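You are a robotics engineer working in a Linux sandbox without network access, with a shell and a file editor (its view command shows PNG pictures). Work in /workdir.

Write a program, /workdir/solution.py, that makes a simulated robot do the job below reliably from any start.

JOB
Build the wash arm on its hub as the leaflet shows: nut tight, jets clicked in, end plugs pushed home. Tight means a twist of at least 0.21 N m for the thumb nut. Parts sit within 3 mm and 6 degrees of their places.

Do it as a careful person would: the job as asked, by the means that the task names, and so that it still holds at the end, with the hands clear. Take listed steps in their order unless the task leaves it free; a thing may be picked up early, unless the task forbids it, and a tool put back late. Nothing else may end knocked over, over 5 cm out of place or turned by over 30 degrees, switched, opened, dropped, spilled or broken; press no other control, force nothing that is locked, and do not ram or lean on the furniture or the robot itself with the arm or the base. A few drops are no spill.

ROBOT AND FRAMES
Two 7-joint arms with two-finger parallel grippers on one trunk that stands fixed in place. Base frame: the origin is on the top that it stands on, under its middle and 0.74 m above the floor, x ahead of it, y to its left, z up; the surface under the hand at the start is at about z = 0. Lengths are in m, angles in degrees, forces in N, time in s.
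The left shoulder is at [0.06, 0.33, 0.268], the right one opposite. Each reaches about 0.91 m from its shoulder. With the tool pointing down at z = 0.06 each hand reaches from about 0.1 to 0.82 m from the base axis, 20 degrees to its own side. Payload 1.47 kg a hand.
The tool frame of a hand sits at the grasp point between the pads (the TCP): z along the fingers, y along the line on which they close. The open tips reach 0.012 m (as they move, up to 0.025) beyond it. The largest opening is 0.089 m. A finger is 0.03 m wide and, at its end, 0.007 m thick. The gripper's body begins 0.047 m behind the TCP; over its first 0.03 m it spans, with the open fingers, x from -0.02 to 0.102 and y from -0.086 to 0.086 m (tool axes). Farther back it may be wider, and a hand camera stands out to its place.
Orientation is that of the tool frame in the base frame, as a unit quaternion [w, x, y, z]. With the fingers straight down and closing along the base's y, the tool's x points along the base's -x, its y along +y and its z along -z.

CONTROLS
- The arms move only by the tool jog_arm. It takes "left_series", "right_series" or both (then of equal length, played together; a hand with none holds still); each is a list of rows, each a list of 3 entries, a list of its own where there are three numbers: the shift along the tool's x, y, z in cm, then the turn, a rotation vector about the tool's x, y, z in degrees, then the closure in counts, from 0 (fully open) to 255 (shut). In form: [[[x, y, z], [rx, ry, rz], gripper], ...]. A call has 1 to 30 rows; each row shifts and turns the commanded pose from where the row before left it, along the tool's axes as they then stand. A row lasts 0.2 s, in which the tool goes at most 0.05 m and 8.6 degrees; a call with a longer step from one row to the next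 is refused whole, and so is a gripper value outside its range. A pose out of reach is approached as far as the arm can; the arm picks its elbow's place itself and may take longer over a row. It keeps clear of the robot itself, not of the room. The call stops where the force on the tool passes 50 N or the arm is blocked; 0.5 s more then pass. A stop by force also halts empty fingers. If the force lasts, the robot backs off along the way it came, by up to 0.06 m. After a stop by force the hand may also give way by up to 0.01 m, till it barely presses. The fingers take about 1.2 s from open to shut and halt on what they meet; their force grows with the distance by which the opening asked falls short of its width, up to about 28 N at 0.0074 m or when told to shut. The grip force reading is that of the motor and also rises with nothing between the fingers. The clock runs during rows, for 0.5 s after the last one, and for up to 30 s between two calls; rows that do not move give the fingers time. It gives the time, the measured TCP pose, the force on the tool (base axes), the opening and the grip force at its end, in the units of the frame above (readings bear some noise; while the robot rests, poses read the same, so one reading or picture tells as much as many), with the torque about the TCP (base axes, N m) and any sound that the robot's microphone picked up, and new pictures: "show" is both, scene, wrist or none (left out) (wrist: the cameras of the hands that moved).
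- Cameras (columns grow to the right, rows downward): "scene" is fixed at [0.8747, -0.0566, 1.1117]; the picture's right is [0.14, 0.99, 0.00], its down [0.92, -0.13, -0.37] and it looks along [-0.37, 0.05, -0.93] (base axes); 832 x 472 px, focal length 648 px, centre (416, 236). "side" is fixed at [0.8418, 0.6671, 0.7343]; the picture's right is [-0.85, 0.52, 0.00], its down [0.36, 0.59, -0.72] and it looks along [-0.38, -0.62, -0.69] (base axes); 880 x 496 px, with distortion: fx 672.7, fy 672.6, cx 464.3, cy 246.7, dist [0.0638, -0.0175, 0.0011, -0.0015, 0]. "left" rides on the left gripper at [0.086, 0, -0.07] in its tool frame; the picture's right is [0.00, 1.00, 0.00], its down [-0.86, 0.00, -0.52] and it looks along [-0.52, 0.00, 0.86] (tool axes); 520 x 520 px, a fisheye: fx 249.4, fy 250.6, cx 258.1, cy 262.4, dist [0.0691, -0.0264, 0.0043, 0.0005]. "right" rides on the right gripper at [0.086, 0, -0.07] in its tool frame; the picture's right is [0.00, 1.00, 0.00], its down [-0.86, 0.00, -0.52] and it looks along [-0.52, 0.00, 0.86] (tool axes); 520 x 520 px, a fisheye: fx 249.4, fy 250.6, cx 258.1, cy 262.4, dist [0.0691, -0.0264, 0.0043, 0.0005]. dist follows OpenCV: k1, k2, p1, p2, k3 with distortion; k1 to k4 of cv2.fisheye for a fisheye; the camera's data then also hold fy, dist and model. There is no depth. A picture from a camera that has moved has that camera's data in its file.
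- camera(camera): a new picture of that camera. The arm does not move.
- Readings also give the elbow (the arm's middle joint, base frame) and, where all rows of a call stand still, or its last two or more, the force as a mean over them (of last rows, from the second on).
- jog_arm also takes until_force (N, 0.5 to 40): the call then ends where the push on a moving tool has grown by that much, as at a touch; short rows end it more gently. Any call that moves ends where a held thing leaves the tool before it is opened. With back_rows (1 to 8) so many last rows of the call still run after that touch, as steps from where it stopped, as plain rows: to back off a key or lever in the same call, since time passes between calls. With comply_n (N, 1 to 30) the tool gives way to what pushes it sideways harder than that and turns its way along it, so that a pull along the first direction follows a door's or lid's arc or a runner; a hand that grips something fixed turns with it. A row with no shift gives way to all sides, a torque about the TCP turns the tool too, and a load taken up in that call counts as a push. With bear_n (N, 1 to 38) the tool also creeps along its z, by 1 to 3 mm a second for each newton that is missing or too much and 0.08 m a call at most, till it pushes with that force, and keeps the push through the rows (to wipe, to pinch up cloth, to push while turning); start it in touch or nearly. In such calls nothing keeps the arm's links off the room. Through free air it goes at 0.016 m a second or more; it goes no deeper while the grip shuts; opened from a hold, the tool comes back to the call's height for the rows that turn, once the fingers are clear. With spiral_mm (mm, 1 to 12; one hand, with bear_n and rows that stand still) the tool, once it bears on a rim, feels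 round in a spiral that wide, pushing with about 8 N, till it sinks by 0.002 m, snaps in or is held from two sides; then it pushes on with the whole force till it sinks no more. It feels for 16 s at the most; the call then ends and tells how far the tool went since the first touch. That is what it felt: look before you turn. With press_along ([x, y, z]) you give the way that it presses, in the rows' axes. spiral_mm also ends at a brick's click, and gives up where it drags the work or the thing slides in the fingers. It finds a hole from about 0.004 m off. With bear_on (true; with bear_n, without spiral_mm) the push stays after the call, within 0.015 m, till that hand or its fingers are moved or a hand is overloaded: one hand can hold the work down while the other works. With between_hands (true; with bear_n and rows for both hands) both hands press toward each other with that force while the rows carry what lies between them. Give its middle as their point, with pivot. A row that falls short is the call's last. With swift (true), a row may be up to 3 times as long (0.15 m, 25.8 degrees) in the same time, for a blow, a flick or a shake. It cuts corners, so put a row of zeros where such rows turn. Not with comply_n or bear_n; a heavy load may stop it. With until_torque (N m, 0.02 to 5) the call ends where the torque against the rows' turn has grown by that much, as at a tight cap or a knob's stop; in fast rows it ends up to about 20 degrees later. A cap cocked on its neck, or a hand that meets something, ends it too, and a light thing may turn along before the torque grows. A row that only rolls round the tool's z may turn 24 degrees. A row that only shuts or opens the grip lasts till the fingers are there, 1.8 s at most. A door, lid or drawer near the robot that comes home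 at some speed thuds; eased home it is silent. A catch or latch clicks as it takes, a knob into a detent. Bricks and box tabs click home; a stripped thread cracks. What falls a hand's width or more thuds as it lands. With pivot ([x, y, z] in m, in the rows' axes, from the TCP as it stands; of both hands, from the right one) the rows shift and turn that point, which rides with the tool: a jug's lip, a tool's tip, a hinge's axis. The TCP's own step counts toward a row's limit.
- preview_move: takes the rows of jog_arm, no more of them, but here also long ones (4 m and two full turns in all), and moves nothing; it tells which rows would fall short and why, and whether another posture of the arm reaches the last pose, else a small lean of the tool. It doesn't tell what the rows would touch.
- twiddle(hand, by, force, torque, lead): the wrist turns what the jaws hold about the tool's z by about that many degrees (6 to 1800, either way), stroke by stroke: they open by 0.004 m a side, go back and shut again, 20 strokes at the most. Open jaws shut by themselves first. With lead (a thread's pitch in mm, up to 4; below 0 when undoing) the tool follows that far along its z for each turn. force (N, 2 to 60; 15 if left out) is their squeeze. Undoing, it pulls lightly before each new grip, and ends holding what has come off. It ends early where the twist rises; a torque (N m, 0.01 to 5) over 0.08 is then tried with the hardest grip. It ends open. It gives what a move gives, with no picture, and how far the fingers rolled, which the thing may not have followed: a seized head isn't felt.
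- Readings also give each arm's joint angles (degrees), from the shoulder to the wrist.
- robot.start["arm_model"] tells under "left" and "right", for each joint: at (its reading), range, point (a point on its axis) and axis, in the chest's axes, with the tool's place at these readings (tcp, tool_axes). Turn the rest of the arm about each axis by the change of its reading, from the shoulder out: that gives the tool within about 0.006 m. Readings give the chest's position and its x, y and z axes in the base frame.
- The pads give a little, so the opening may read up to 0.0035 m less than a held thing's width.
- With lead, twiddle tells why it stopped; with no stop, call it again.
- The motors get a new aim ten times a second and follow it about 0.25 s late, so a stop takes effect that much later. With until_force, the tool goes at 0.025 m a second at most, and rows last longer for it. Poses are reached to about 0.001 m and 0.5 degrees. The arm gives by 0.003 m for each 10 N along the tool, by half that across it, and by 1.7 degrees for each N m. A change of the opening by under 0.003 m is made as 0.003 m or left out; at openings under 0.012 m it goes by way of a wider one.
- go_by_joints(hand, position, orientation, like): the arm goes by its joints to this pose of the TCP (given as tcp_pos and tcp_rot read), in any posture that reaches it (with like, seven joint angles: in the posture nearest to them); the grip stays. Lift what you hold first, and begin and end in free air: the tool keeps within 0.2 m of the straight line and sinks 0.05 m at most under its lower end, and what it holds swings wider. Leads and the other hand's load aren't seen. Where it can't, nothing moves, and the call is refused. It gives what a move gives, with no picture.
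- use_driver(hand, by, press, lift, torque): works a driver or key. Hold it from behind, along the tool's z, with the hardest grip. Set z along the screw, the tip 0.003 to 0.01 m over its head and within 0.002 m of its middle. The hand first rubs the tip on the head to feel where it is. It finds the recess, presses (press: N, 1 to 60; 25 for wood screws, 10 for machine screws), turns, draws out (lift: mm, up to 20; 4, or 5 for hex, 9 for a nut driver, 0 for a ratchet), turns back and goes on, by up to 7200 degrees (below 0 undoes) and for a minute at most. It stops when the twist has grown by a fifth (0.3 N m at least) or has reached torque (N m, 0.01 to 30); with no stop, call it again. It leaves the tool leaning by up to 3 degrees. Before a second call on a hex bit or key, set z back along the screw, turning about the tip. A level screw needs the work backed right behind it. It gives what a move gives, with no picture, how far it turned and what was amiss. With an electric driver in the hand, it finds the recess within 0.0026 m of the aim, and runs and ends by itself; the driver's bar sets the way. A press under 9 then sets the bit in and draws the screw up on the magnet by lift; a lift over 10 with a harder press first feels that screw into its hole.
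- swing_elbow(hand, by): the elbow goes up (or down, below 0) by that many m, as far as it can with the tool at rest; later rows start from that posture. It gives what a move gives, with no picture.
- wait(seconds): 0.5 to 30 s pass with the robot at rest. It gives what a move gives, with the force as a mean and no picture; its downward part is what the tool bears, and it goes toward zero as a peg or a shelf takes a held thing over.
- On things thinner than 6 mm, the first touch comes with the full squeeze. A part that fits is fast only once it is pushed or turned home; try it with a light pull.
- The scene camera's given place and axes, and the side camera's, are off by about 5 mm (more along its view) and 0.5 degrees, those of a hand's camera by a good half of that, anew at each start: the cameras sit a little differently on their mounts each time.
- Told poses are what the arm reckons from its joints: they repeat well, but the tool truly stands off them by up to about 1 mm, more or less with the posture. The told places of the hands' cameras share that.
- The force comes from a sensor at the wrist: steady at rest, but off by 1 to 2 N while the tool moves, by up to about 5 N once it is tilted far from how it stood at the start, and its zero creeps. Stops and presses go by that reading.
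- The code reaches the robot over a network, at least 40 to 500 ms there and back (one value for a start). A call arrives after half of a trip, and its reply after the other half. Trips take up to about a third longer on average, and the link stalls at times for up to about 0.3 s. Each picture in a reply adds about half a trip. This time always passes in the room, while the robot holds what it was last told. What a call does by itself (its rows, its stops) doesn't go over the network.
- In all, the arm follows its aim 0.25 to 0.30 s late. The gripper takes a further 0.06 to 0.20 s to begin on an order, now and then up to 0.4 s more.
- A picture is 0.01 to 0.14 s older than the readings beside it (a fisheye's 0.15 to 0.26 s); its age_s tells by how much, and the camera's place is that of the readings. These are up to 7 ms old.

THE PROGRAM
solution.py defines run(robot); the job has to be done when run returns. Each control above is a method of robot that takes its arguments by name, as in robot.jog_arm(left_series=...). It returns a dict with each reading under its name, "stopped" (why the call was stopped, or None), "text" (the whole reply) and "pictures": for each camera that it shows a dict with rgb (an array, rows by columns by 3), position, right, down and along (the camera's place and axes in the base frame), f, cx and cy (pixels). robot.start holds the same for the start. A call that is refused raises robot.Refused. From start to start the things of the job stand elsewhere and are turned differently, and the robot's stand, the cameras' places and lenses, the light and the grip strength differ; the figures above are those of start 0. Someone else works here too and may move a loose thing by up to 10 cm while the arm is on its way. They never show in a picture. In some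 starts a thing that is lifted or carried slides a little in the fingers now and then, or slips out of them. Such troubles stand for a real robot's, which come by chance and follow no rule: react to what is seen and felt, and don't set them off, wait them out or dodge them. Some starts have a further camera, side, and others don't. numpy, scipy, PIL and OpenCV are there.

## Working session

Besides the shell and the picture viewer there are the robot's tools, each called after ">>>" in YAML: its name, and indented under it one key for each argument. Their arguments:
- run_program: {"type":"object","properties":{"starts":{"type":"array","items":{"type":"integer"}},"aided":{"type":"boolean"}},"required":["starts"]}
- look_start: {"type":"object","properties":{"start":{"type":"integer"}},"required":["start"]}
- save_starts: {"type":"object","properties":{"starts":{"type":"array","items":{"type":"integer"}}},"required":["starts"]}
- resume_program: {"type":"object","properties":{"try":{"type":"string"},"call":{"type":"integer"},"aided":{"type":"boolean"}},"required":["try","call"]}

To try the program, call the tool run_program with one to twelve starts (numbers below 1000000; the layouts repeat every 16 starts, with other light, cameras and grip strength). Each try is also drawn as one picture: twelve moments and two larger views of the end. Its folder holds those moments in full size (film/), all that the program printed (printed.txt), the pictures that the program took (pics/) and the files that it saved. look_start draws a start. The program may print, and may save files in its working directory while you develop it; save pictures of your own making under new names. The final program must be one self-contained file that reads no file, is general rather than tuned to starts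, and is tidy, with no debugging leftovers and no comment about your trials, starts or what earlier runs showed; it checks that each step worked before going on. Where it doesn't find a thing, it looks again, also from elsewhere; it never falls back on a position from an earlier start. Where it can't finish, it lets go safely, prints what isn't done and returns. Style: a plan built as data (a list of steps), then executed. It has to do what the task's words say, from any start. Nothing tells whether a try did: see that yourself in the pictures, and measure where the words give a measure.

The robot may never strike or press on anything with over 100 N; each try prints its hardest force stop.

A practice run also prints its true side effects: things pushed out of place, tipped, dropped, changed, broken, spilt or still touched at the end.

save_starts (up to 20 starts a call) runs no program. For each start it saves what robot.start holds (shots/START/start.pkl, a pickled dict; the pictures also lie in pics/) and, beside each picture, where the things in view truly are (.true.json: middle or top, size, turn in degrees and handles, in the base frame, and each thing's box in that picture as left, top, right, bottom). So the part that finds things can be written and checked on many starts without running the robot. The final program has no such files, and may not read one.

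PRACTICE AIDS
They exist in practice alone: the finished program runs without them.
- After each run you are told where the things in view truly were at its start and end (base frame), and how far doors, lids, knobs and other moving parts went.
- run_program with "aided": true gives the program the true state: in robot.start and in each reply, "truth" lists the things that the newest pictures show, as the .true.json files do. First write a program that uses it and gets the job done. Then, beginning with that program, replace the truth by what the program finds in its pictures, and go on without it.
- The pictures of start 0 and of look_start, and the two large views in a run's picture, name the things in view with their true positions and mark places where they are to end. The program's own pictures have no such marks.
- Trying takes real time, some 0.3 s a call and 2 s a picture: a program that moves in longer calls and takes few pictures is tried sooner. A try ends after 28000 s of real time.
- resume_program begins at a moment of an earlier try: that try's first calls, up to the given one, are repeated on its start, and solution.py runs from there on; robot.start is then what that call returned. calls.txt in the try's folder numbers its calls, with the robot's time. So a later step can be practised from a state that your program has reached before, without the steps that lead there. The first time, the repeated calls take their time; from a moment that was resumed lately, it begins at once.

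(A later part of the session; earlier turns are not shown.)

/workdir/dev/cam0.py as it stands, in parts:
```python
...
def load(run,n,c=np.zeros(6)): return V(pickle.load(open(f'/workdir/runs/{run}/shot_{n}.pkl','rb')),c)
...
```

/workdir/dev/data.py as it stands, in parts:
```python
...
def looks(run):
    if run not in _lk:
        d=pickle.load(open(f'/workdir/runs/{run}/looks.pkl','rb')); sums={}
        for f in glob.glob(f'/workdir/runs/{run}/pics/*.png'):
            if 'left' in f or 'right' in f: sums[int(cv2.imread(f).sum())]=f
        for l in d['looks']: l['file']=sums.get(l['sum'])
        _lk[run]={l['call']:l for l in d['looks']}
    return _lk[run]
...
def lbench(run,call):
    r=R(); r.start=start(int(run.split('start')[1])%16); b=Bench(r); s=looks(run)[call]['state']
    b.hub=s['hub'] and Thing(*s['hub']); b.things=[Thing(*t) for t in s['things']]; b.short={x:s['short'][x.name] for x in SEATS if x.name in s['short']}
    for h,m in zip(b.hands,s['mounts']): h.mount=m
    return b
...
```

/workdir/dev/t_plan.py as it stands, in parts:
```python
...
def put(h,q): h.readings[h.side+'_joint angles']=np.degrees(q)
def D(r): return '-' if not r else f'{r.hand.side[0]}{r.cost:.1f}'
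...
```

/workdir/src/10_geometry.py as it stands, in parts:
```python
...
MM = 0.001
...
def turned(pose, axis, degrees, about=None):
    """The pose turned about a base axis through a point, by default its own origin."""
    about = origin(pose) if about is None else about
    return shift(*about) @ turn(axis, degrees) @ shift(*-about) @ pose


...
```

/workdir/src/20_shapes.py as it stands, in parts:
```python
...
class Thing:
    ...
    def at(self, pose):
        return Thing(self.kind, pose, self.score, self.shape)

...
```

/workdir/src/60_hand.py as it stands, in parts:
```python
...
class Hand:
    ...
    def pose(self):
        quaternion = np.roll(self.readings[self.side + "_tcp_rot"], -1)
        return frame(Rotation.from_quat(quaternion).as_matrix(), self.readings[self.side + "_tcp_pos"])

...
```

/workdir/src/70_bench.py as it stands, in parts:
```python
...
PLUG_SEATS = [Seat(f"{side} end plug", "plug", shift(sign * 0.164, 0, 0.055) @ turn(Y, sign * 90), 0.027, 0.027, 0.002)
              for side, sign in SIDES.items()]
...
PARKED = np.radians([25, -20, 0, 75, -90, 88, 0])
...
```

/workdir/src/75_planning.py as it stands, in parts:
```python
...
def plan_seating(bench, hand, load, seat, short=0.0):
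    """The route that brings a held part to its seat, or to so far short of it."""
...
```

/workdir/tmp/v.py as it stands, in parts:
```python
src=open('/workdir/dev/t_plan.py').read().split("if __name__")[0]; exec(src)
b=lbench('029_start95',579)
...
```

```bash
cd /workdir; ls runs | tail -15; cat runs/036_start1215/printed.txt; ls runs/036_start1215; cat dev/t_plan.py; cat dev/plan16.sh
```

```text
031_start111
032_start111
033_start111
034_start111
035_start111
036_start1200
036_start1201
036_start1204
036_start1205
036_start1206
036_start1209
036_start1213
036_start1215
036_start2003
036_start2008
Could not fit the second end plug: no hand can get there.
Could not fit the second end plug: the plug cannot be taken the right way.
Could not fit the second end plug: the plug cannot be taken the right way.
Could not fit the second end plug: the plug cannot be taken the right way.
Could not fit the second end plug: the plug cannot be taken the right way.
Could not fit the second end plug: the plug cannot be taken the right way.
Could not fit the second end plug: the arm fell short of its pose.
Could not fit the second end plug: the plug is not where it was.
Not done: fit the second end plug; push both end plugs home; look the wash arm over
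calls.txt
film
film.png
pics
printed.txt
solution.py
exec(open('/workdir/dev/data.py').read())
class R: pass
def world(s):
    f=f'/workdir/tmp/world{s}.pkl'
    r=R(); r.start=start(s); b=Bench(r)
    if not os.path.exists(f):
        T=truths(alltruth(s),['board','hub','rest','tray','leaflet','arm'])
        if not any(t.kind=='leaflet' for t in T): T+=truths([dict(name='wash arm leaflet',centre=[.097,-.661,.133],yaw=77,tilt=0)])
        bd=[t for t in T if t.kind=='board'][0]; V=[view(s,n) for n in('sv0','sv1')]
        T+=find_parts(Counter(x.kind for x in SEATS),bd.place,.26,V,T)
        pickle.dump([(t.kind,t.pose,t.score) for t in T],open(f,'wb'))
    T=[Thing(*t) for t in pickle.load(open(f,'rb'))]
    b.hub=[t.at(flat(t.place)) for t in T if t.kind=='hub'][0]; b.things=[t for t in T if t.kind!='hub']
    for h in b.hands: put(h,PARKED)
    return b
def put(h,q): h.readings[h.side+'_joint angles']=np.degrees(q)
def D(r): return '-' if not r else f'{r.hand.side[0]}{r.cost:.1f}'
def travel(b,r):
    o=b.other(r.hand); put(o,PARKED); r.hand.readings[r.hand.side+'_grip_width']=r.opening
    try: n=len(plan_joint_path(b,r.hand,r.posture))
    except Setback: n='X'
    put(r.hand,r.posture); return f'{D(r)}/{n}'
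def swing(b,feas):
    works=lru_cache(None)(lambda d: bool(feas(b.swung(d))))
    for m,d in product((10,0),sorted(range(-170,171,10),key=abs)[1:]):
        if all(works(d+e) for e in(0,-m,m)) and plan_swing(b,d):
            b.hub=b.swung(d).hub; print(f'SW{d}{"" if m else "!"}',end=' '); return True
def shove(b,s):
    rng=np.random.default_rng(s)
    while s>15:
        h=b.hub.at(moved(b.hub.pose,rng.uniform(.07,.1)*toward(rng.uniform(0,360))))
        if clearance([h],b.things)>.002: b.hub=h; print('hub',(h.place[:2]/MM).round(),end=' '); return
if __name__=='__main__':
  for s in eval(sys.argv[1]):
    b=world(s%16); t0=time.time(); shove(b,s); print(s,dict(b.missing()) or '',end=' ')
    for seat in SEATS:
        parts=sorted(b.known(seat.kind),key=lambda p:-tilt(tidied(p))); print('|',seat.kind[:3],end=' ')
        t1=time.time()
        for care in (1,1,1,.6,.6,0,0):
            if not parts: break
            handy=[p for p in parts if lies_handily(b,p)]
            r,p=next(((r,p) for p in handy for r in [can_fetch(b,p,seat,care) and plan_fetch(b,p,seat)] if r),(None,None))
            if r:
                print(f't{tilt(tidied(p)):.0f}',travel(b,r),end=' '); b.things.remove(p); r.hand.load=p.at(inverse(r.tool)@tidied(p))
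                r2=plan_seating(b,r.hand,r.hand.load,seat); print(travel(b,r2),end=' ',flush=True)
                if seat in PLUG_SEATS:
                    r3=plan_steadying(b,seat,r2); print('hold',D(r3),len(plan_joint_path(b,r3.hand,r3.posture)),f'x{r.hand.load.place[0]/MM:.0f} yaw{heading(b.hub.pose[:3,0]):.0f}',end=' ')
                if seat is ARM: place_hub(b,carried(r2.tool,r.hand.load)[0]); print(f'yaw{heading(b.hub.pose[:3,0]):.0f}',end=' ')
                r.hand.load=None; break
            if handy and ARM in b.short and swing(b,lambda w:is_fair(plan_fetch(w,handy[0],seat),care)): continue
            if seat is NUT and tilt(parts[0].pose)>135: b.things.remove(parts[0]); break
            p=parts[0]; r=plan_regrip(b,p); print(f'REGRIP(t{tilt(tidied(p)):.0f})',end='')
            if r and (is_fair(r) or not is_fair(plan_pinch(b,p))): load=p.at(inverse(r.tool)@tidied(p)); r2=plan_laying(b,r.hand,load,p.place)
            else:
                print('rough',end=''); r=plan_pinch(b,p)
                if not r: print(' FAIL',end=' '); b.things.remove(p); break
                load=p.at(inverse(r.tool)@tidied(p)); r2=plan_setting_aside(b,r.hand,load,p.place); print(f' w{r.width/MM:.0f} x{load.pose[0,3]/MM:.0f}',end='')
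            p.pose=r2.tool@load.pose; p.pose=flat(p.place) if p.kind in('ring','spacer') else pointed(p.pose,unit(level(p.pose[:3,2]))) if p.kind=='plug' and tilt(p.pose)<150 else p.pose; p.pose=moved(p.pose,settled(p,np.zeros((1,3)),[])[0]); print(D(r),end=' ')
        b.short[seat]=0.
        if time.time()-t1>25: print(f'<{time.time()-t1:.0f}s>',end=' ')
    any(is_fair(plan_both_pushes(b),c) or swing(b,lambda w:is_fair(plan_both_pushes(w),c)) for c in(1,0))
    print('| push',D(plan_both_pushes(b)),f'{time.time()-t0:.0f}s',flush=True)
cd /workdir; export OMP_NUM_THREADS=1 OPENBLAS_NUM_THREADS=1
timeout 2400 python3 dev/t_plan.py "${1:-[0,2,4,6,8,10,12,14]}" > tmp/o1.txt 2>&1 &
timeout 2400 python3 dev/t_plan.py "${2:-[11,1,3,5,7,9,13,15]}" > tmp/o2.txt 2>&1; wait
cat tmp/o1.txt tmp/o2.txt | sed -E 's/\| (rin|blu|red|spa|nut) t0 [lr][0-3][0-9.]+\/[0-9] [lr][0-9.]+\/[0-9] //g; s/\/[0-9]//g; s/ t90//g; s/REGRIP/RG/g; s/ x-?23//g'
```

```bash
cd /workdir; cat src/60_hand.py src/70_bench.py; cat dev/log.py tmp/opt.py
```

```text
# ---------------------------------------------------------------- moving a hand

STIFFNESS = 2200.0
FIRM_PUSH = 36.0


class Setback(Exception):
    """Something did not go as planned; looking again and trying anew may mend it."""


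class Lost(Setback):
    """One of the large things is not where it was believed to be."""


class Refusal(Setback):
    """A move could not be made."""


class Hand:
    """One arm with its gripper and camera. Both hands share the newest readings.

    aim: the commanded pose; load: the part held, in the tool frame; route: the route that it is on.
    """

    def __init__(self, robot, readings, side):
        self.robot, self.readings, self.side = robot, readings, side
        self.linkage = Linkage(robot.start, side)
        self.mount = NOMINAL_MOUNT
        self.closure = 0
        self.overviews = []
        self.picture = self.load = self.route = self.taking_route = None
        self.aim, self.idle_force = self.pose, self.force

    @property
    def pose(self):
        quaternion = np.roll(self.readings[self.side + "_tcp_rot"], -1)
        return frame(Rotation.from_quat(quaternion).as_matrix(), self.readings[self.side + "_tcp_pos"])

    @property
    def posture(self):
        return np.radians(self.readings[self.side + "_joint angles"])

    @property
    def force(self):
        return np.array(self.readings[self.side + "_force"])

    @property
    def contact_force(self):
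        return self.force - self.idle_force

    @property
    def opening(self):
        return self.readings[self.side + "_grip_width"]

    def call(self, control, end=None, may_stop=False, **arguments):
        try:
            reply = getattr(self.robot, control)(**arguments)
        except self.robot.Refused as refusal:
            raise Refusal(str(refusal)) from refusal
        self.readings.update(reply)
        self.aim = self.pose if reply["stopped"] or end is None else end
        if self.load and self.opening < 5 * MM:
            kind, self.load = self.load.kind, None
            raise Setback(f"the {kind} slipped out of the fingers")
        if reply["stopped"] and not may_stop:
            raise Setback(reply["stopped"])
        return reply

    def series(self, poses):
        """The argument of jog_arm that leads this hand through the poses."""
        steps = [inverse(start) @ end for start, end in zip([self.aim] + poses, poses)]
        turns = [Rotation.from_matrix(step[:3, :3]).as_rotvec(degrees=True) for step in steps]
        return {self.side + "_series": [[(100 * origin(step)).tolist(), rotation.tolist(), self.closure]
                                        for step, rotation in zip(steps, turns)]}

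    def jog(self, poses, **options):
        if len(poses) > 30:
            self.jog(poses[:-30])
        return self.call("jog_arm", poses[-1], **self.series(poses[-30:]), **options)

    def move(self, target, step=0.025, **options):
        return self.jog(between(self.aim, target, step, 8), **options)

    def trim(self):
        """In free air, brings the record of the commanded pose to within the arm's play of the true one."""
        play = np.repeat([0.55 * MM, 0.005], 3)
        self.aim = nudged(self.pose, np.clip(twist_between(self.pose, self.aim), -play, play))

    def settle(self, target):
        """Moves to a pose in free air, and corrects what the move left over."""
        for _ in range(3):
            self.move(target)
            self.trim()
            if all(apart(self.pose, target) < (1.3 * MM, 0.8)):
                return
        if any(apart(self.pose, target) > (3 * MM, 2)):
            raise Setback("the arm fell short of its pose")

    def snapped(self, places):
        """The nearest places that the tool can take: it moves by whole millimetres."""
        return origin(self.pose) + np.round((places - origin(self.pose)) / MM) * MM

    def feel(self, target, force):
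        """Moves gently toward the target until a push of that force, and gives how far it stays short."""
        self.move(target, max(4 * MM, apart(self.aim, target)[0] / 28), until_force=force, may_stop=True)
        return apart(self.pose, target)[0]

    def tare(self):
        """Notes the force reading at rest in free air."""
        self.jog([self.aim] * 2)
        self.idle_force = self.force

    def open_to(self, opening):
        self.load = None
        closure = int(np.clip(round(255 * (1 - opening / FULL_OPENING)), 0, 255))
        if closure != self.closure:
            self.closure = closure
            self.jog([self.aim])

    def go_by_joints(self, posture, halvings=3):
        """Goes to a posture; a move that is refused is tried again in halves."""
        pose = self.linkage.forward(posture[None])[0][0]
        try:
            self.call("go_by_joints", pose, hand=self.side, position=origin(pose).tolist(), like=np.degrees(posture).tolist(),
                      orientation=np.roll(Rotation.from_matrix(pose[:3, :3]).as_quat(), 1).tolist())
        except Refusal:
            if not halvings:
                raise
            for waypoint in ((self.posture + posture) / 2, posture):
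                self.go_by_joints(waypoint, halvings - 1)

    def look(self, target):
        """Moves to the target and gives the view from there, without the gripper and its load."""
        self.picture = self.jog(between(self.aim, target, 0.025, 8) + [target] * 2, show="wrist")["pictures"][self.side]
        self.trim()
        view = View(self.picture)
        axes = Rotation.from_matrix(view.pose[:3, :3] @ NOMINAL_MOUNT[:3, :3].T).as_matrix()
        tool = frame(axes, origin(self.pose))
        view.pose = tool @ self.mount
        view.mask(hull for thing in gripper(tool, self.opening)[:1] + carried(tool, self.load) for hull in thing.hulls())
        return view


def carried(tool, load):
    return [load.at(tool @ load.pose)] if load else []


def jog_together(hands, steps, rows=1, **options):
    """Shifts one hand or both by a short step each, and keeps them there for the other rows."""
    targets = [moved(hand.aim, step) for hand, step in zip(hands, steps)]
    for hand, target in zip(hands, targets):
        options.update(hand.series([target] * rows))
    reply = hands[0].call("jog_arm", may_stop=True, **options)
    for hand, target in zip(hands, targets):
        hand.aim = hand.pose if reply["stopped"] else target
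    return reply


def ease_off(hands):
    """Lets the hands yield until they hardly push any more."""
    for _ in range(8):
        if max(length(hand.contact_force) for hand in hands) > 3:
            jog_together(hands, [hand.contact_force / STIFFNESS for hand in hands])
    for hand in hands:
        hand.aim = hand.pose


def press(hand, direction, stroke):
    """Raises a hand's push bit by bit; gives whether it met a snap or a firm stop within the stroke."""
    start, snapped, firm, travel = origin(hand.pose), False, 0, 0.0
    for _ in range(60):
        push = -hand.contact_force @ direction
        firm += push > FIRM_PUSH
        if snapped or firm == 2 or travel > stroke:
            break
        error = min(push + 6, FIRM_PUSH + 3) * direction + hand.contact_force
        snapped = "snap" in jog_together([hand], [unit(error) * min(length(error) / STIFFNESS, 3.5 * MM)])["text"]
        before, travel = travel, (origin(hand.pose) - start) @ direction
        firm *= travel - before < 0.7 * MM
    hand.jog([hand.pose], may_stop=True)
    return snapped or firm == 2


def squeeze(left, right, stroke):
    """Presses the hands toward each other, evenly and bit by bit; gives whether both met a firm stop within the stroke.

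    The arms bend aside under load, which would cock what is pushed, so each hand is led back to the line.
    """
    def places():
        return np.array([origin(left.pose), origin(right.pose)])

    def pushes():
        return np.maximum([-left.contact_force, right.contact_force] @ along, 0)

    def close_in(force):
        before, bent = places(), np.array([left.contact_force, right.contact_force]) / STIFFNESS
        steps = np.cross(along, np.cross(start + bent - before, along)) + bent.mean(0) @ along * along
        jog_together([left, right], steps, 6, between_hands=True, bear_n=float(force),
                     pivot=((before[0] - before[1]) / 2 @ right.aim[:3, :3]).tolist())
        return (1, -1) @ (places() - before) @ along

    start, firm = places(), 0
    along = unit(start[1] - start[0])
    for _ in range(20):
        travel = close_in(min(pushes().mean() + 7, FIRM_PUSH + 1.5))
        stroke -= travel
        firm = (firm + (pushes().min() > FIRM_PUSH - 1.5)) * (travel < MM)
        if firm == 2 or stroke < 0:
            break
    for share in (0.67, 0.33) if firm == 2 else ():
        close_in(share * FIRM_PUSH)
    ease_off([left, right])
    return firm == 2


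# ---------------------------------------------------------------- what is where

@dataclass(eq=False)
class Seat:
    """A part's place in the hub's frame, whose x axis runs along the wash arm.

    The part goes in against the z axis of the pose. Counted back from there, it is clear of
    everything at `free`, meets the close fit at `mouth`, and rests at `loose` until forced home.
    A shallow seat has a `rim`: a shift aside by which the part is sure to miss the mouth.
    """
    name: str
    kind: str
    pose: np.ndarray
    free: float
    mouth: float
    loose: float = 0.0
    rim: tuple = None


RING = Seat("bearing ring", "ring", shift(z=0.0345), 0.063, 0.042)
ARM = Seat("wash arm", "arm", shift(z=0.055), 0.054, 0.033)
SPACER = Seat("brass spacer", "spacer", shift(z=0.076), 0.021, 0.021)
NUT = Seat("thumb nut", "nut", shift(z=0.0885), 0.013, 0.013, 0.0075, (0, 0.004, 0))
SIDES = {"first": 1, "second": -1}
JET_SEATS = [Seat(f"{hole} jet on the {side} side", kind, shift(sign * radius, 0, 0.069), 0.008, 0.008, 0.001, (sign * 0.007, 0, 0))
             for hole, kind, radius in (("inner", "blue jet", 0.048), ("middle", "blue jet", 0.089), ("outer", "red jet", 0.130))
             for side, sign in SIDES.items()]
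PLUG_SEATS = [Seat(f"{side} end plug", "plug", shift(sign * 0.164, 0, 0.055) @ turn(Y, sign * 90), 0.027, 0.027, 0.002)
              for side, sign in SIDES.items()]
SEATS = [RING, ARM, SPACER, NUT] + JET_SEATS + PLUG_SEATS

PARKED = np.radians([25, -20, 0, 75, -90, 88, 0])
TABLE = Thing("table", np.eye(4))


class Bench:
    """What the robot knows: the hub, the things that lie about, and how far from home each fitted part is."""

    def __init__(self, robot):
        readings = dict(robot.start)
        self.robot = robot
        self.hands = [Hand(robot, readings, side) for side in ("left", "right")]
        self.hub = None
        self.things = []
        self.short = {}
        self.last_seen = {}
        self.failed_routes = []
        self.surveys = 0

    def other(self, hand):
        return self.hands[hand is self.hands[0]]

    def known(self, *kinds):
        return [thing for thing in self.things if thing.kind in kinds]

    def missing(self):
        """How many parts of each kind are neither fitted nor known to lie somewhere."""
        wanted = Counter(seat.kind for seat in SEATS if seat not in self.short)
        return wanted - Counter(thing.kind for thing in self.things)

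    def seated(self, seat):
        return Thing(seat.kind, self.hub.pose @ seat.pose @ shift(z=self.short.get(seat, seat.loose)))

    def assembly(self, without=None):
        return [self.hub] + [self.seated(seat) for seat in self.short if seat is not without] if self.hub else []

    def work(self):
        """The hub with all that is fitted but the plugs, as one thing: the rotor, once the wash arm is on."""
        parts = [part.at(inverse(self.hub.pose) @ part.pose) for part in self.assembly() if part.kind != "plug"]
        return Thing("rotor" if ARM in self.short else "hub", self.hub.pose, shape=Group(parts))

    def supports(self):
        return self.known(*TOPS) + [self.hub]

    def surroundings(self, without=None):
        return [Thing(thing.kind, thing.pose, shape=KEEP_OUT.get(thing.kind)) for thing in self.things if thing is not without]

    def obstacles(self, without=None):
        """All that a hand must keep off, without the given part or seat."""
        return [TABLE] + self.surroundings(without) + self.assembly(without)

    def robot_parts(self, other, posture, link="link"):
        """The feet of both arms, and the other hand's arm in the given posture."""
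        feet = [level(arm.linkage.shoulder) + height * Z for arm in self.hands for height in (0.05, 0.12, 0.19, 0.26)]
        links = [Thing("link", flat(centre)) for centre in feet]
        links += [Thing(link, flat(centre)) for centre in other.linkage.balls(posture[None])[0]]
        return links + gripper(other.linkage.forward(posture[None])[0][0], other.opening)

    def failures(self, route):
        return sum(route.resembles(failed) for failed in self.failed_routes)

    def swung(self, degrees):
        """The bench as it would be with the wash arm turned on its hub."""
        bench = copy(self)
        bench.hub = self.hub.at(self.hub.pose @ turn(Z, degrees))
        return bench




# ======== development logging (not part of the final program)
import time as _t, pickle as _p, traceback as _tb
np.set_printoptions(precision=1, suppress=True, linewidth=200)
_K={'wash arm hub':'hub','wash arm':'arm','bearing ring':'ring','brass spacer':'spacer','thumb nut':'nut','red jet':'red jet','blue jet':'blue jet','end plug':'plug','green drying board':'board','yellow drying board':'rest','white serving board':'tray','wash arm leaflet':'leaflet'}
class _G: truth=[]; clock=0; calls=0; looks=[]; bench=None; f=open('log.txt','w'); t0=_t.time(); states={}; stop_after=None; limit=1e9
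class _Stop(Exception): pass
def L(*a): print(f'[{_G.calls} {_G.clock:.0f}s c{_t.process_time():.0f} r{_t.time()-_G.t0:.0f}]',*a,file=_G.f,flush=True)
def _err(th):
    T=[t for t in _G.truth if _K.get(t['name'])==th.kind]
    s=f'{th.kind} {th.place/MM} t{tilt(th.pose):.0f} h{heading(th.pose[:3,0 if th.kind not in SMALL_PARTS else 2]):.1f} s{th.score:.2f}'
    if not T: return s
    t=min(T,key=lambda t:length(np.array(t['centre'])-th.place)); e=(th.place-t['centre'])/MM
    return s+f' ERR{e[:2] if th.kind in TOPS else e} (t{t["tilt"]} y{t["yaw"]})'
def _th(t): return t and (t.kind,t.pose.copy(),t.score)
def _state(b): return dict(hub=_th(b.hub),things=[_th(t) for t in b.things],short={s.name:v for s,v in b.short.items()},mounts=[h.mount for h in b.hands],closures=[h.closure for h in b.hands],last_seen=dict(b.last_seen))
def _wrap(name,before=None,after=None,owner=None):
    f=getattr(owner,name) if owner else globals()[name]
    def g(*a,**k):
        if before: before(*a,**k)
        r=f(*a,**k)
        if after: after(r,*a,**k)
        return r
    setattr(owner,name,g) if owner else globals().__setitem__(name,g)
class _Robot:
    def __init__(s,r): s._r=r; s.start=r.start; s.Refused=r.Refused
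    def __getattr__(s,n):
        def f(**k):
            if _t.time()-_G.t0>_G.limit: raise _Stop()
            _G.calls+=1; r=getattr(s._r,n)(**k); _G.clock=r.get('clock',_G.clock)
            if r.get('truth') and r.get('pictures'): _G.truth=r['truth']
            x=' | '.join(l[:110] for l in r['text'].split('\n') if l.startswith(('heard','stopped','fingers')) )
            if r['stopped'] or x: L('    *',n,str(r['stopped'])[:70],x if not x.startswith('stopped') else '')
            return r
        return f
def _looked(v,h,target):
    d={k:x for k,x in h.picture.items() if k!='rgb'}
    _G.looks.append(dict(call=_G.calls,side=h.side,pic=d,sum=int(np.asarray(h.picture['rgb']).sum()),pose=v.pose,tool=v.pose@inverse(h.mount),opening=h.opening,load=_th(h.load),truth=_G.truth,state=_state(_G.bench)))
_wrap('look',after=_looked,owner=Hand)
_G.full=open('full.txt','w')
def _called(r,h,control,end=None,may_stop=False,**k):
    x=' | '.join(l[:260] for l in r['text'].split('\n') if l and not l.startswith(('left_','right_','left joints','right joints','clock','chest','picture','truth','truly')))
    _G.text=x
    print(_G.calls,h.side[0],control,{a:(len(v) if 'series' in a else v) for a,v in k.items() if a not in('hand','position','like','orientation')},origin(h.pose)/MM,'E',(origin(h.pose)-origin(h.aim if end is None else end))/MM,f'{apart(h.pose,h.aim)[1]:.1f}','F',h.force,'q',np.degrees(h.posture).round().astype(int),x,file=_G.full,flush=True)
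_wrap('call',after=_called,owner=Hand)
_wrap('__init__',after=lambda r,b,robot:setattr(_G,'bench',b),owner=Bench)
_wrap('feel',after=lambda r,h,t,f:L(f'   feel {f} short {r/MM:.1f} F{h.force}'),owner=Hand)
_wrap('calibrate_mount',after=lambda r,p:L('  mount',(origin(r[0])-origin(NOMINAL_MOUNT))/MM,f'{r[1]:.2f}'))
_wrap('survey',after=lambda r,b:[L('  ',_err(t)) for t in [b.hub]+b.things])
_wrap('start_on',before=lambda b,r:r and L(f'  route {r.hand.side} {origin(r.tool)/MM} z{r.tool[:3,2]} cam{heading(r.tool[:3,0]):.0f} w{r.width/MM:.0f} o{r.opening/MM:.0f} cost{r.cost:.1f} q{np.degrees(r.posture).round().astype(int)}'))
_wrap('sight_part',after=lambda r,b,p,v:L('   part',_err(p)))
_wrap('place_hub',after=lambda r,b,f:L('   hub',_err(f)))
_wrap('sight_load',after=lambda r,h,**k:L(f'   load {h.load.place/MM} ax{100*h.load.pose[:3,2]}',_err(carried(h.pose,h.load)[0])))
_wrap('take',after=lambda h,*a:L(f'   took w{h.opening/MM:.1f} (plan {h.taking_route.width/MM:.1f}) load {h.load.place/MM} ax{100*h.load.pose[:3,2]}'))
_wrap('next_try',after=lambda i,o,m:L(f'   try {len(m)} {o[i]/MM}'))
_wrap('squeeze',after=lambda r,*a:L('   squeezed',r))
_wrap('jog_together',after=lambda r,hs,*t,**k:L('    push',*[f'{origin(h.pose)/MM} F{h.force}' for h in hs]))
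_wrap('feed_in',after=lambda r,b,h,s:L(f'   inserted short {b.short[s]/MM:.1f}'))
_wrap('press',after=lambda r,*a:L('   pressed',r))
def _sits(r,b,seat,v): L('   sits',seat.name,r,_err(b.seated(seat)),f'{_G.rated.score:.2f} short {b.short[seat]/MM:.1f}')
_wrap('rated',after=lambda r,*a:setattr(_G,'rated',r))
_wrap('sits_in',after=_sits)
for _n in('regrip','swing_until','seek','find_rotor','pass_over','lay_down','let_go'): _wrap(_n,before=(lambda n:lambda *a:L('  >',n))(_n))
def _step(b,step,*a):
    if _G.stop_after and _G.stop_after in step.name: raise _Stop()
    L('STEP',step.name); _G.states[_G.calls]=(step.name,_state(b))
_wrap('carry_out',before=_step)
_init=Setback.__init__
def _sb(s,m): _init(s,m); L('SETBACK',m,'<',' < '.join(f.name for f in _tb.extract_stack()[-2:-12:-1] if f.name!='g'))
Setback.__init__=_sb
_run=run
def run(robot):
    try: _run(_Robot(robot))
    except _Stop: pass
    except Exception: L(_tb.format_exc()); print(_tb.format_exc()[-200:])
    import resource; L('END rss',resource.getrusage(0).ru_maxrss//1024); print(f'calls {_G.calls} clock {_G.clock:.0f} cpu {_t.process_time():.0f} real {_t.time()-_G.t0:.0f}')
    _p.dump(dict(looks=_G.looks,states=_G.states),open('looks.pkl','wb'))
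_G.limit=8000
```

```bash
cd /workdir; cat dev/data.py | tail -40; cat dev/lg.sh; grep -n "STEP fit the second end plug" -A32 runs/029_start95/log.txt | cut -c1-200 | head -60
```

```text
    return out
def alltruth(s):
    f=f'/workdir/tmp/truth{s%16}.pkl'
    if not os.path.exists(f):
        L=[]
        for p in sorted(glob.glob(f'/workdir/shots/{s%16}/pics/*.true.json'),key=lambda p:'scene' not in p):
            tr=json.load(open(p)); tr=[x for x in tr.values() if isinstance(x,list)][0]
            have={t['name'] for t in L}; L+=[t for t in tr if t['name'] not in have]
        for n in names(s%16,''):
            have={t['name'] for t in L}; L+=[t for t in raw(s%16,n)['truth'] if t['name'] not in have]
        pickle.dump(L,open(f,'wb'))
    return pickle.load(open(f,'rb'))
_lk={}
def looks(run):
    if run not in _lk:
        d=pickle.load(open(f'/workdir/runs/{run}/looks.pkl','rb')); sums={}
        for f in glob.glob(f'/workdir/runs/{run}/pics/*.png'):
            if 'left' in f or 'right' in f: sums[int(cv2.imread(f).sum())]=f
        for l in d['looks']: l['file']=sums.get(l['sum'])
        _lk[run]={l['call']:l for l in d['looks']}
    return _lk[run]
def lpic(l): return dict(l['pic'],rgb=cv2.imread(l['file'])[...,::-1].copy())
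def lview(run,call,mask=True):
    l=looks(run)[call]; v=View(lpic(l),l['pose']); v.truth=l['truth']; v.l=l; v.load=l['load'] and Thing(*l['load'])
    if mask: v.mask(h for t in gripper(l['tool'],l['opening'])[:1]+carried(l['tool'],v.load) for h in t.hulls())
    return v
class R: pass
def lbench(run,call):
    r=R(); r.start=start(int(run.split('start')[1])%16); b=Bench(r); s=looks(run)[call]['state']
    b.hub=s['hub'] and Thing(*s['hub']); b.things=[Thing(*t) for t in s['things']]; b.short={x:s['short'][x.name] for x in SEATS if x.name in s['short']}
    for h,m in zip(b.hands,s['mounts']): h.mount=m
    return b
def bare(t):
    s=copy(t.shape); s.edges=lambda e:(np.zeros((0,3)),0); return Thing(t.kind,t.pose,shape=s)
def whole(v,things=(),label=''):
    im=np.ascontiguousarray(((v.image*(0.65+0.35*v.usable[...,None])).clip(0,1)**0.8*255).astype(np.uint8)[...,::-1])
    for t in things:
        for u in v.project(t.edges(v.eye)[0]):
            if 0<=u[0]<im.shape[1]-1 and 0<=u[1]<im.shape[0]-1: im[int(u[1]+.5),int(u[0]+.5)]=(255,255,0)
    cv2.putText(im,label,(2,11),0,0.38,(0,255,255),1); return im
#!/bin/sh
# lg.sh RUN_startS [grep pattern]  -> compact log
sed -E 's/^\[([0-9]+) ([0-9]+)s c[0-9]+ r[0-9]+\]/\1/; s/ +/ /g; s/\[ /[/g; s/ \]/]/g; s/ < carry_out.*//; s/\* jog_arm stopped in row.*changed by as.*/*touch/' /workdir/runs/$1/log.txt | grep -E "${2:-.}" | cut -c1-170
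474:[523 1266s c277 r1819] STEP fit the second end plug
475-[523 1266s c281 r1827]   route left [ 313.6 -172.9   70. ] z[ 0. -0. -1.] cam0 w75 o89 cost0.3 q[ 66  10   0 118   0  52  66]
476-[530 1284s c283 r1843]    part plug [ 343.1 -173.2   28.7] t90 h178.8 s1.40 ERR[-0.9 -0.2 -0.3] (t0 y178.0)
477-[530 1284s c287 r1849]   > swing_until
478-[530 1284s c290 r1854]   route right [ 402.3 -490.8   73. ] z[-0. -0. -1.] cam-64 w42 o56 cost0.5 q[-21 -15   6 140   2  55  48]
479-[537 1306s c292 r1870]    hub rotor [ 403.5 -488.4    0. ] t0 h-64.7 s0.55
480-[538 1309s c292 r1874]    hub rotor [ 403.2 -488.3    0. ] t0 h-64.8 s0.58
481-[540 1314s c292 r1877]    feel 4 short 0.6 F[0.6 0.1 0.2]
482-[544 1321s c295 r1891]   route left [ 320.1 -172.7   44.5] z[ 0.  0. -1.] cam-1 w29 o43 cost1.4 q[ 67  11  -2 118   0  50  63]
483-[551 1338s c295 r1903]    part plug [ 343.  -173.5   28.7] t90 h178.8 s1.31 ERR[-1.  -0.5 -0.3] (t0 y178.0)
484-[552 1341s c298 r1912]    part plug [ 343.3 -173.2   28.7] t90 h178.8 s1.32 ERR[-0.7 -0.2 -0.3] (t0 y178.0)
485-[554 1347s c299 r1918]    feel 4 short 0.6 F[ 0.3  0.7 -0.3]
486-[556 1351s c299 r1921]    took w30.0 (plan 28.5) load [22.6  0.  15.7] ax[-100.    -0.1    0. ]
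487-[556 1351s c299 r1922]   route left [ 353.3 -304.4   70.7] z[-0.  0. -1.] cam-75 w29 o43 cost0.8 q[68 31  0 89  0 60 -6]
488-[557 1354s c300 r1925]   route right [ 442.5 -633.1   70.9] z[-0. -0. -1.] cam-75 w30 o44 cost1.0 q[-33   6   3 120   0  54  45]
489-[561 1361s c301 r1935]    hub rotor [ 403.8 -488.1   -0. ] t0 h-74.7 s0.58
490-[562 1365s c302 r1939]    hub rotor [ 403.9 -488.1   -0. ] t0 h-74.8 s0.58
491-[564 1369s c302 r1944]    feel 4 short 0.4 F[0.5 0.5 0.2]
492-[565 1370s c302 r1947]   route left [ 353.9 -304.3   70.7] z[-0.  0. -1.] cam-75 w29 o43 cost-1.5 q[68 31  0 89  0 60 -6]
493-[566 1372s c303 r1952]    hub rotor [ 402.5 -488.4   -0. ] t0 h-74.6 s0.56
494-[566 1372s c303 r1952]    hub rotor [ 402.4 -488.4   -0. ] t0 h-74.7 s0.56
495-[566 1372s c304 r1952]    load [22.6  0.  15.6] ax[-100.     0.    -0.7] plug [ 288.7 -257.   125.6] t90 h105.4 s0.48 ERR[-0.3 -0.  -0.4] (t0 y105.0)
496-[567 1376s c304 r1961]    hub rotor [ 401.7 -489.3    0. ] t0 h-74.9 s0.40
497-[567 1376s c304 r1961]    hub rotor [ 401.9 -489.1    0. ] t0 h-74.7 s0.46
498-[567 1376s c304 r1961]    load [22.6  0.1 14.5] ax[-99.2  -0.   12.8] plug [ 348.7 -292.4   56. ] t98 h105.4 s0.45 ERR[-0.3  0.6  1. ] (t0 y105.0)
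499-[568 1377s c304 r1966] SETBACK no hand can get there < start_on < approach < seat_part < fit_part < carry_out < attempt < run < run
500-[568 1377s c304 r1966]   > let_go
501-[570 1380s c304 r1970]   > lay_down
502-[570 1380s c304 r1970]   route left [ 320.3 -172.7   44.5] z[ 0.  0. -1.] cam-1 w29 o43 cost-1.9 q[70 28 -1 94  0 58 68]
503-[575 1392s c305 r1982]     * jog_arm stopped in row 10 (left hand): the force on the tool changed by as muc 
504-[575 1392s c305 r1982]    feel 3 short 2.8 F[-0.2  0.3  0.3]
505-[579 1398s c307 r1990]    part plug [ 343.4 -173.    28.5] t90 h179.1 s1.24 ERR[-0.6  0.  -0.5] (t0 y179.0)
506:[579 1398s c307 r1990] STEP fit the second end plug
507-[579 1398s c310 r1993]   route left [ 320.4 -172.6   44.3] z[ 0.  0. -1.] cam-1 w29 o43 cost0.9 q[70 28 -1 94  0 58 68]
508-[580 1406s c311 r1998]    part plug [ 343.4 -173.2   28.5] t90 h179.1 s1.17 ERR[-0.6 -0.2 -0.5] (t0 y179.0)
509-[581 1408s c313 r2004]    part plug [ 343.  -173.    28.6] t90 h179.1 s1.29 ERR[-1.  -0.  -0.4] (t0 y179.0)
510-[583 1415s c314 r2010]    feel 4 short 0.7 F[-0.1  0.3  0. ]
511-[585 1418s c314 r2013]    took w30.0 (plan 28.5) load [23.6  0.  15.8] ax[-100.     0.2   -0. ]
512-[585 1418s c315 r2014]   route left [ 351.5 -304.3   70.8] z[-0. -0. -1.] cam-75 w29 o43 cost0.8 q[69 31  0 89  0 60 -6]
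513-[586 1421s c316 r2017]   route right [ 430.9 -595.2   70.9] z[-0. -0. -1.] cam-75 w30 o44 cost1.1 q[-36 -11  -1 140   0  51  38]
514-[589 1428s c318 r2026]    hub rotor [ 403.7 -488.7    0. ] t0 h-74.9 s0.61
515-[590 1432s c318 r2031]    hub rotor [ 403.7 -488.6   -0. ] t0 h-74.9 s0.60
516-[592 1436s c318 r2035]    feel 4 short 0.3 F[ 0.1  0.5 -0.1]
517-[593 1438s c318 r2038]   route left [ 353.9 -303.6   70.8] z[-0. -0. -1.] cam-75 w29 o43 cost-1.5 q[68 31  0 89  0 60 -7]
518-[594 1439s c319 r2043]    hub rotor [ 402.  -488.4   -0. ] t0 h-74.8 s0.58
519-[594 1439s c319 r2043]    hub rotor [ 401.8 -488.4   -0. ] t0 h-74.9 s0.55
520-[594 1439s c320 r2043]    load [23.6  0.  15.4] ax[-100.     0.    -0.5] plug [ 290.1 -257.2  125.7] t90 h105.2 s0.48 ERR[-0.9  0.8 -0.3] (t0 y105.0)
521-[595 1443s c320 r2052]    hub rotor [ 402.2 -488.7    0. ] t0 h-74.8 s0.45
522-[595 1443s c320 r2052]    hub rotor [ 402.2 -488.6    0. ] t0 h-74.8 s0.46
523-[595 1443s c320 r2052]    load [23.6  0.1 15.4] ax[-100.     0.    -0.4] plug [ 348.8 -291.8   54.8] t90 h105.2 s0.48 ERR[-0.2  0.2 -0.2] (t0 y105.0)
524-[600 1465s c320 r2111]     push [ 350.1 -288.2   73.5] F[-2.5  1.3 -4.5]
525-[601 1466s c320 r2113]     push [ 350.  -288.1   73. ] F[-2.8  4.1 -2.2]
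526-[602 1467s c320 r2115]     push [ 349.2 -288.2   72.6] F[-0.4 -2.5 -2.6]
527-[603 1468s c320 r2117]     push [ 349.1 -288.2   72.1] F[-2.2  3.7 -0.6]
528-[604 1469s c320 r2118]     push [ 348.6 -288.4   72.1] F[-0.1 -0.4 -1.3]
529-[604 1469s c320 r2118]    inserted short 19.4
530-[610 1478s c320 r2136]    hub rotor [ 402.9 -488.9    0. ] t0 h-74.7 s0.47
531-[610 1478s c321 r2137]    sits second end plug True plug [ 354.2 -311.1   55. ] t90 h105.3 s0.00 ERR[-0.8 -0.1 -1. ] (t1 y105.0) 0.52 short 20.3
532-[610 1478s c321 r2137] STEP push both end plugs home
533-[610 1478s c321 r2138]   route right [ 460.5 -699.7   71.4] z[-0. -0. -1.] cam-75 w0 o0 cost0.5 q[-44  11  -2 118   1  50  28]
```

```bash
cd /workdir; wc -l runs/036_start1215/calls.txt; sed -n 1,3p runs/036_start1215/calls.txt; grep -n "spiral" runs/036_start1215/calls.txt | head; ls runs/036_start1215/pics | wc -l; cat dev/resume.py; cat tmp/state.py | cut -c1-400
```

```text
1051 runs/036_start1215/calls.txt
1 2.1 s go_by_joints
2 3.3 s jog_arm
3 5.3 s go_by_joints
608
import sys,pickle,base64
d=pickle.load(open(f'/workdir/runs/{sys.argv[1]}/looks.pkl','rb'))['states']
c,(name,st)=[x for x in d.items() if sys.argv[2] in x[1][0]][int(sys.argv[3]) if len(sys.argv)>3 else 0]
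open('/workdir/tmp/state.py','w').write(f'''
import base64 as _b
_S=_p.loads(_b.b64decode({base64.b64encode(pickle.dumps(st))!r}))
def _restore(r,b,robot):
    s=_S; b.hub=Thing(*s['hub']); b.things=[Thing(*t) for t in s['things']]; b.short={{x:s['short'][x.name] for x in SEATS if x.name in s['short']}}; b.last_seen=s['last_seen']
    for h,m,c in zip(b.hands,s['mounts'],s['closures']): h.mount=m; h.closure=c
_wrap('__init__',after=_restore,owner=Bench)
_G.calls={c}
PLAN[:]=PLAN[[s.name for s in PLAN].index({name!r}):]
''')
print(c,name)


_run2=_run
def _run(robot):
    b=Bench(robot); get_ready(b)
    b.hub=Thing('hub',flat(np.array((.402,-.489,0)),-67)); b.short={s:0. for s in SEATS}; b.short[PLUG_SEATS[1]]=.014
    survey(b); attempt('inspect',inspect,b)
    def show():
        r=robot.camera(camera='scene'); L([(t['name'],t['centre'],t['tilt'],t['yaw']) for t in r['truth'] if 'plug' in t['name'] or t['name'] in('wash arm','wash arm hub')])
    show()
    eo=ease_off
    def ease(hs):
        show(); robot.camera(camera='left'); robot.camera(camera='right')
        if 'side' in robot.start['pictures']: robot.camera(camera='side')
        eo(hs)
    globals()['ease_off']=ease
    push_plugs_home(b,*PLUG_SEATS); show(); inspect(b)
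```

```bash
cd /workdir; export OMP_NUM_THREADS=1 OPENBLAS_NUM_THREADS=1; cat > tmp/v2.py <<'E'
src=open('/workdir/dev/t_plan.py').read().split("if __name__")[0]; exec(src)
b=lbench('029_start95',567)
for h in b.hands: put(h,PARKED)
l=looks('029_start95')[567]; load=Thing(*l['load']); seat=PLUG_SEATS[1]
print(load.pose.round(3))
for lean in (0,-4,-8,-12,4,8,12):
  for short in (2,6,10,14):
    ld=load.at(turned(load.pose,Y,lean))
    print(lean,short,D(plan_seating(b,b.hands[0],ld,seat,short*MM)),end=' | ')
  print()
E
python3 tmp/v2.py; sed -n 600,700p runs/036_start1215/calls.txt | tr '\n' ';'; ls runs/036_start1215/pics | tail -130 | tr '\n' ' '
```

```text
[[-0.01  0.   -1.    0.02]
 [-0.    1.    0.    0.  ]
 [ 1.    0.   -0.01  0.02]
 [ 0.    0.    0.    1.  ]]
0 2 l0.8 | 0 6 l0.8 | 0 10 l0.7 | 0 14 l0.7 | 
-4 2 l0.6 | -4 6 l0.6 | -4 10 l0.6 | -4 14 l0.5 | 
-8 2 l0.5 | -8 6 l0.5 | -8 10 l0.5 | -8 14 l0.5 | 
-12 2 l0.5 | -12 6 l0.5 | -12 10 l0.5 | -12 14 l0.5 | 
4 2 l1.5 | 4 6 l1.3 | 4 10 l1.1 | 4 14 l1.0 | 
8 2 - | 8 6 - | 8 10 - | 8 14 - | 
12 2 - | 12 6 - | 12 10 - | 12 14 - | 
600 1493.6 s jog_arm;601 1494.6 s jog_arm;602 1526.0 s jog_arm;603 1526.8 s jog_arm;604 1527.9 s go_by_joints;605 1529.1 s jog_arm;606 1531.5 s jog_arm;607 1534.7 s jog_arm;608 1537.0 s jog_arm;609 1538.5 s jog_arm;610 1540.4 s jog_arm;611 1542.0 s go_by_joints;612 1544.4 s jog_arm;613 1547.0 s jog_arm;614 1549.0 s jog_arm;615 1550.4 s jog_arm;616 1551.8 s jog_arm;617 1553.4 s jog_arm;618 1562.2 s jog_arm;619 1565.0 s go_by_joints;620 1566.2 s jog_arm;621 1568.0 s jog_arm;622 1569.0 s jog_arm;623 1600.4 s jog_arm;624 1601.2 s jog_arm;625 1604.2 s go_by_joints;626 1605.4 s jog_arm;627 1608.0 s jog_arm;628 1611.0 s jog_arm;629 1613.4 s jog_arm;630 1614.8 s jog_arm;631 1616.8 s jog_arm;632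 1618.9 s jog_arm;633 1621.5 s jog_arm;634 1622.7 s jog_arm;635 1624.1 s jog_arm;636 1625.5 s jog_arm;637 1627.1 s jog_arm;638 1635.5 s jog_arm;639 1636.5 s go_by_joints;640 1637.7 s jog_arm;641 1639.5 s jog_arm;642 1640.6 s jog_arm;643 1672.2 s jog_arm;644 1673.0 s jog_arm;645 1674.1 s go_by_joints;646 1675.3 s jog_arm;647 1677.6 s jog_arm;648 1680.6 s jog_arm;649 1683.0 s jog_arm;650 1684.2 s jog_arm;651 1686.2 s jog_arm;652 1688.4 s go_by_joints;653 1690.8 s jog_arm;654 1693.4 s jog_arm;655 1694.6 s jog_arm;656 1696.0 s jog_arm;657 1697.5 s jog_arm;658 1699.0 s jog_arm;659 1706.9 s jog_arm;660 1708.3 s go_by_joints;661 1709.5 s jog_arm;662 1711.3 s jog_arm;663 1712.3 s jog_arm;664 1743.7 s jog_arm;665 1744.5 s jog_arm;666 1745.7 s go_by_joints;667 1746.9 s jog_arm;668 1749.2 s jog_arm;669 1751.9 s jog_arm;670 1754.3 s jog_arm;671 1755.7 s jog_arm;672 1757.7 s jog_arm;673 1760.7 s go_by_joints;674 1762.3 s jog_arm;675 1764.9 s jog_arm;676 1766.5 s jog_arm;677 1767.9 s jog_arm;678 1769.3 s jog_arm;679 1770.9 s jog_arm;680 1775.2 s go_by_joints;681 1777.7 s go_by_joints;682 1777.7 s camera;683 1789.8 s camera;684 1796.9 s jog_arm;685 1798.8 s go_by_joints;686 1800.4 s go_by_joints;687 1801.6 s jog_arm;688 1803.4 s jog_arm;689 1807.2 s go_by_joints;690 1808.9 s go_by_joints;691 1811.2 s go_by_joints;692 1813.4 s go_by_joints;693 1814.9 s go_by_joints;694 1816.9 s jog_arm;695 1818.7 s jog_arm;696 1820.4 s go_by_joints;697 1821.6 s jog_arm;698 1823.5 s jog_arm;699 1843.9 s go_by_joints;700 1845.4 s go_by_joints;767_right.json 767_right.png 768_right.json 768_right.png 777_right.json 777_right.png 779_right.json 779_right.png 782_right.json 782_right.png 783_right.json 783_right.png 788_right.json 788_right.png 789_right.json 789_right.png 798_right.json 798_right.png 801_right.json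 801_right.png 804_right.json 804_right.png 805_right.json 805_right.png 810_right.json 810_right.png 811_right.json 811_right.png 820_right.json 820_right.png 822_right.json 822_right.png 825_right.json 825_right.png 826_right.json 826_right.png 832_right.json 832_right.png 833_right.json 833_right.png 842_right.json 842_right.png 844_right.json 844_right.png 847_right.json 847_right.png 848_right.json 848_right.png 853_right.json 853_right.png 854_right.json 854_right.png 863_right.json 863_right.png 865_right.json 865_right.png 868_right.json 868_right.png 869_right.json 869_right.png 875_right.json 875_right.png 876_right.json 876_right.png 885_right.json 885_right.png 887_right.json 887_right.png 890_right.json 890_right.png 891_right.json 891_right.png 896_right.json 896_right.png 897_right.json 897_right.png 907_right.json 907_right.png 909_right.json 909_right.png 912_right.json 912_right.png 913_right.json 913_right.png 918_right.json 918_right.png 919_right.json 919_right.png 929_right.json 929_right.png 931_right.json 931_right.png 934_right.json 934_right.png 935_right.json 935_right.png 941_right.json 941_right.png 942_right.json 942_right.png 951_right.json 951_right.png 953_right.json 953_right.png 956_right.json 956_right.png 957_right.json 957_right.png 962_right.json 962_right.png 963_right.json 963_right.png 972_right.json 972_right.png 974_right.json 974_right.png 977_right.json 977_right.png 978_right.json 978_right.png 984_right.json 984_right.png 985_right.json 985_right.png 994_right.json 994_right.png 996_right.json 996_right.png 999_right.json 999_right.png 
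```

```bash
cd /workdir; ls runs/036_start1215/pics | grep png | awk -F_ '$1>480 && $1<640' | sort -n | tr '\n' ' ' | sed 's/.png//g'; sed -n 480,600p runs/036_start1215/calls.txt | awk '{printf "%s:%s:%s ",$1,$2,substr($4,1,1)}'; cat dev/mont.py
```

```text
481_right 482_right 497_left 498_left 507_right 508_right 517_right 518_right 530_left 531_left 535_right 536_right 542_right 544_right 552_left 553_left 556_left 559_left 560_left 568_right 569_right 578_right 580_right 583_right 584_right 590_right 591_right 600_right 602_right 605_right 606_right 612_right 613_right 622_right 624_right 627_right 628_right 634_right 635_right 480:1122.4:g 481:1125.0:j 482:1126.6:g 483:1128.7:g 484:1130.2:g 485:1132.2:j 486:1135.9:j 487:1137.1:j 488:1140.1:j 489:1141.5:j 490:1142.7:j 491:1146.3:j 492:1147.6:j 493:1148.4:j 494:1149.4:j 495:1155.1:j 496:1156.3:j 497:1157.5:j 498:1158.7:j 499:1160.3:j 500:1161.6:j 501:1163.4:j 502:1171.0:g 503:1173.2:g 504:1174.0:j 505:1176.0:g 506:1177.2:j 507:1180.1:j 508:1211.3:j 509:1212.7:g 510:1213.8:j 511:1216.4:j 512:1218.0:g 513:1219.2:j 514:1221.1:j 515:1222.1:j 516:1230.5:g 517:1232.7:g 518:1234.8:g 519:1237.4:g 520:1239.1:g 521:1240.3:j 522:1242.5:j 523:1245.8:j 524:1248.2:j 525:1249.6:j 526:1252.2:j 527:1254.3:g 528:1256.7:j 529:1259.4:j 530:1260.6:j 531:1262.0:j 532:1264.2:j 533:1265.8:j 534:1275.7:j 535:1276.8:g 536:1278.0:j 537:1279.8:j 538:1280.8:j 539:1312.2:j 540:1313.0:j 541:1314.0:g 542:1315.2:j 543:1317.6:j 544:1320.7:j 545:1323.1:j 546:1324.3:j 547:1326.3:j 548:1328.2:g 549:1330.0:j 550:1332.7:j 551:1334.7:j 552:1336.0:j 553:1337.5:j 554:1339.1:j 555:1348.2:j 556:1349.2:g 557:1350.4:j 558:1352.3:j 559:1353.3:j 560:1384.7:j 561:1385.6:j 562:1386.6:g 563:1387.8:j 564:1390.2:j 565:1393.3:j 566:1395.7:j 567:1397.1:j 568:1399.1:j 569:1400.3:g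 570:1401.9:j 571:1404.6:j 572:1405.8:j 573:1407.2:j 574:1408.6:j 575:1410.2:j 576:1419.1:j 577:1420.1:g 578:1421.3:j 579:1423.1:j 580:1424.1:j 581:1455.7:j 582:1456.5:j 583:1457.7:g 584:1458.8:j 585:1461.4:j 586:1464.8:j 587:1467.2:j 588:1468.6:j 589:1470.6:j 590:1473.8:g 591:1475.4:j 592:1478.0:j 593:1479.2:j 594:1480.6:j 595:1482.0:j 596:1483.6:j 597:1489.3:j 598:1490.6:g 599:1491.8:j 600:1493.6:j import sys,cv2,numpy as np
# mont.py out cols scale x0 y0 x1 y1 files...
out=sys.argv[1]; cols=int(sys.argv[2]); sc=float(sys.argv[3]); x0,y0,x1,y1=map(int,sys.argv[4:8])
ims=[]
for f in sys.argv[8:]:
    a=cv2.imread(f)[y0:y1,x0:x1]; b=np.zeros((y1-y0,x1-x0,3),np.uint8); b[:a.shape[0],:a.shape[1]]=a
    b=cv2.resize(b,None,fx=sc,fy=sc,interpolation=cv2.INTER_CUBIC if sc>=1 else cv2.INTER_AREA)
    cv2.putText(b,f.split('/')[-1][:-4],(2,12),0,0.4,(0,255,255),1); ims.append(b)
while len(ims)%cols: ims.append(np.zeros_like(ims[0]))
cv2.imwrite(out,np.vstack([np.hstack(ims[i:i+cols]) for i in range(0,len(ims),cols)]))
```

```bash
cd /workdir; ls runs/036_start1215/pics | grep png | awk -F_ '$1>430 && $1<481' | sort -n | tr '\n' ' ' | sed 's/.png//g'; P=runs/036_start1215/pics; python3 dev/mont.py tmp/m.png 4 0.6 0 0 520 520 $P/530_left.png $P/531_left.png $P/536_right.png $P/544_right.png $P/552_left.png $P/553_left.png $P/556_left.png $P/559_left.png $P/560_left.png $P/568_right.png $P/569_right.png $P/578_right.png
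```

```text
440_right 441_right 453_right 454_right 466_right 467_right 
```

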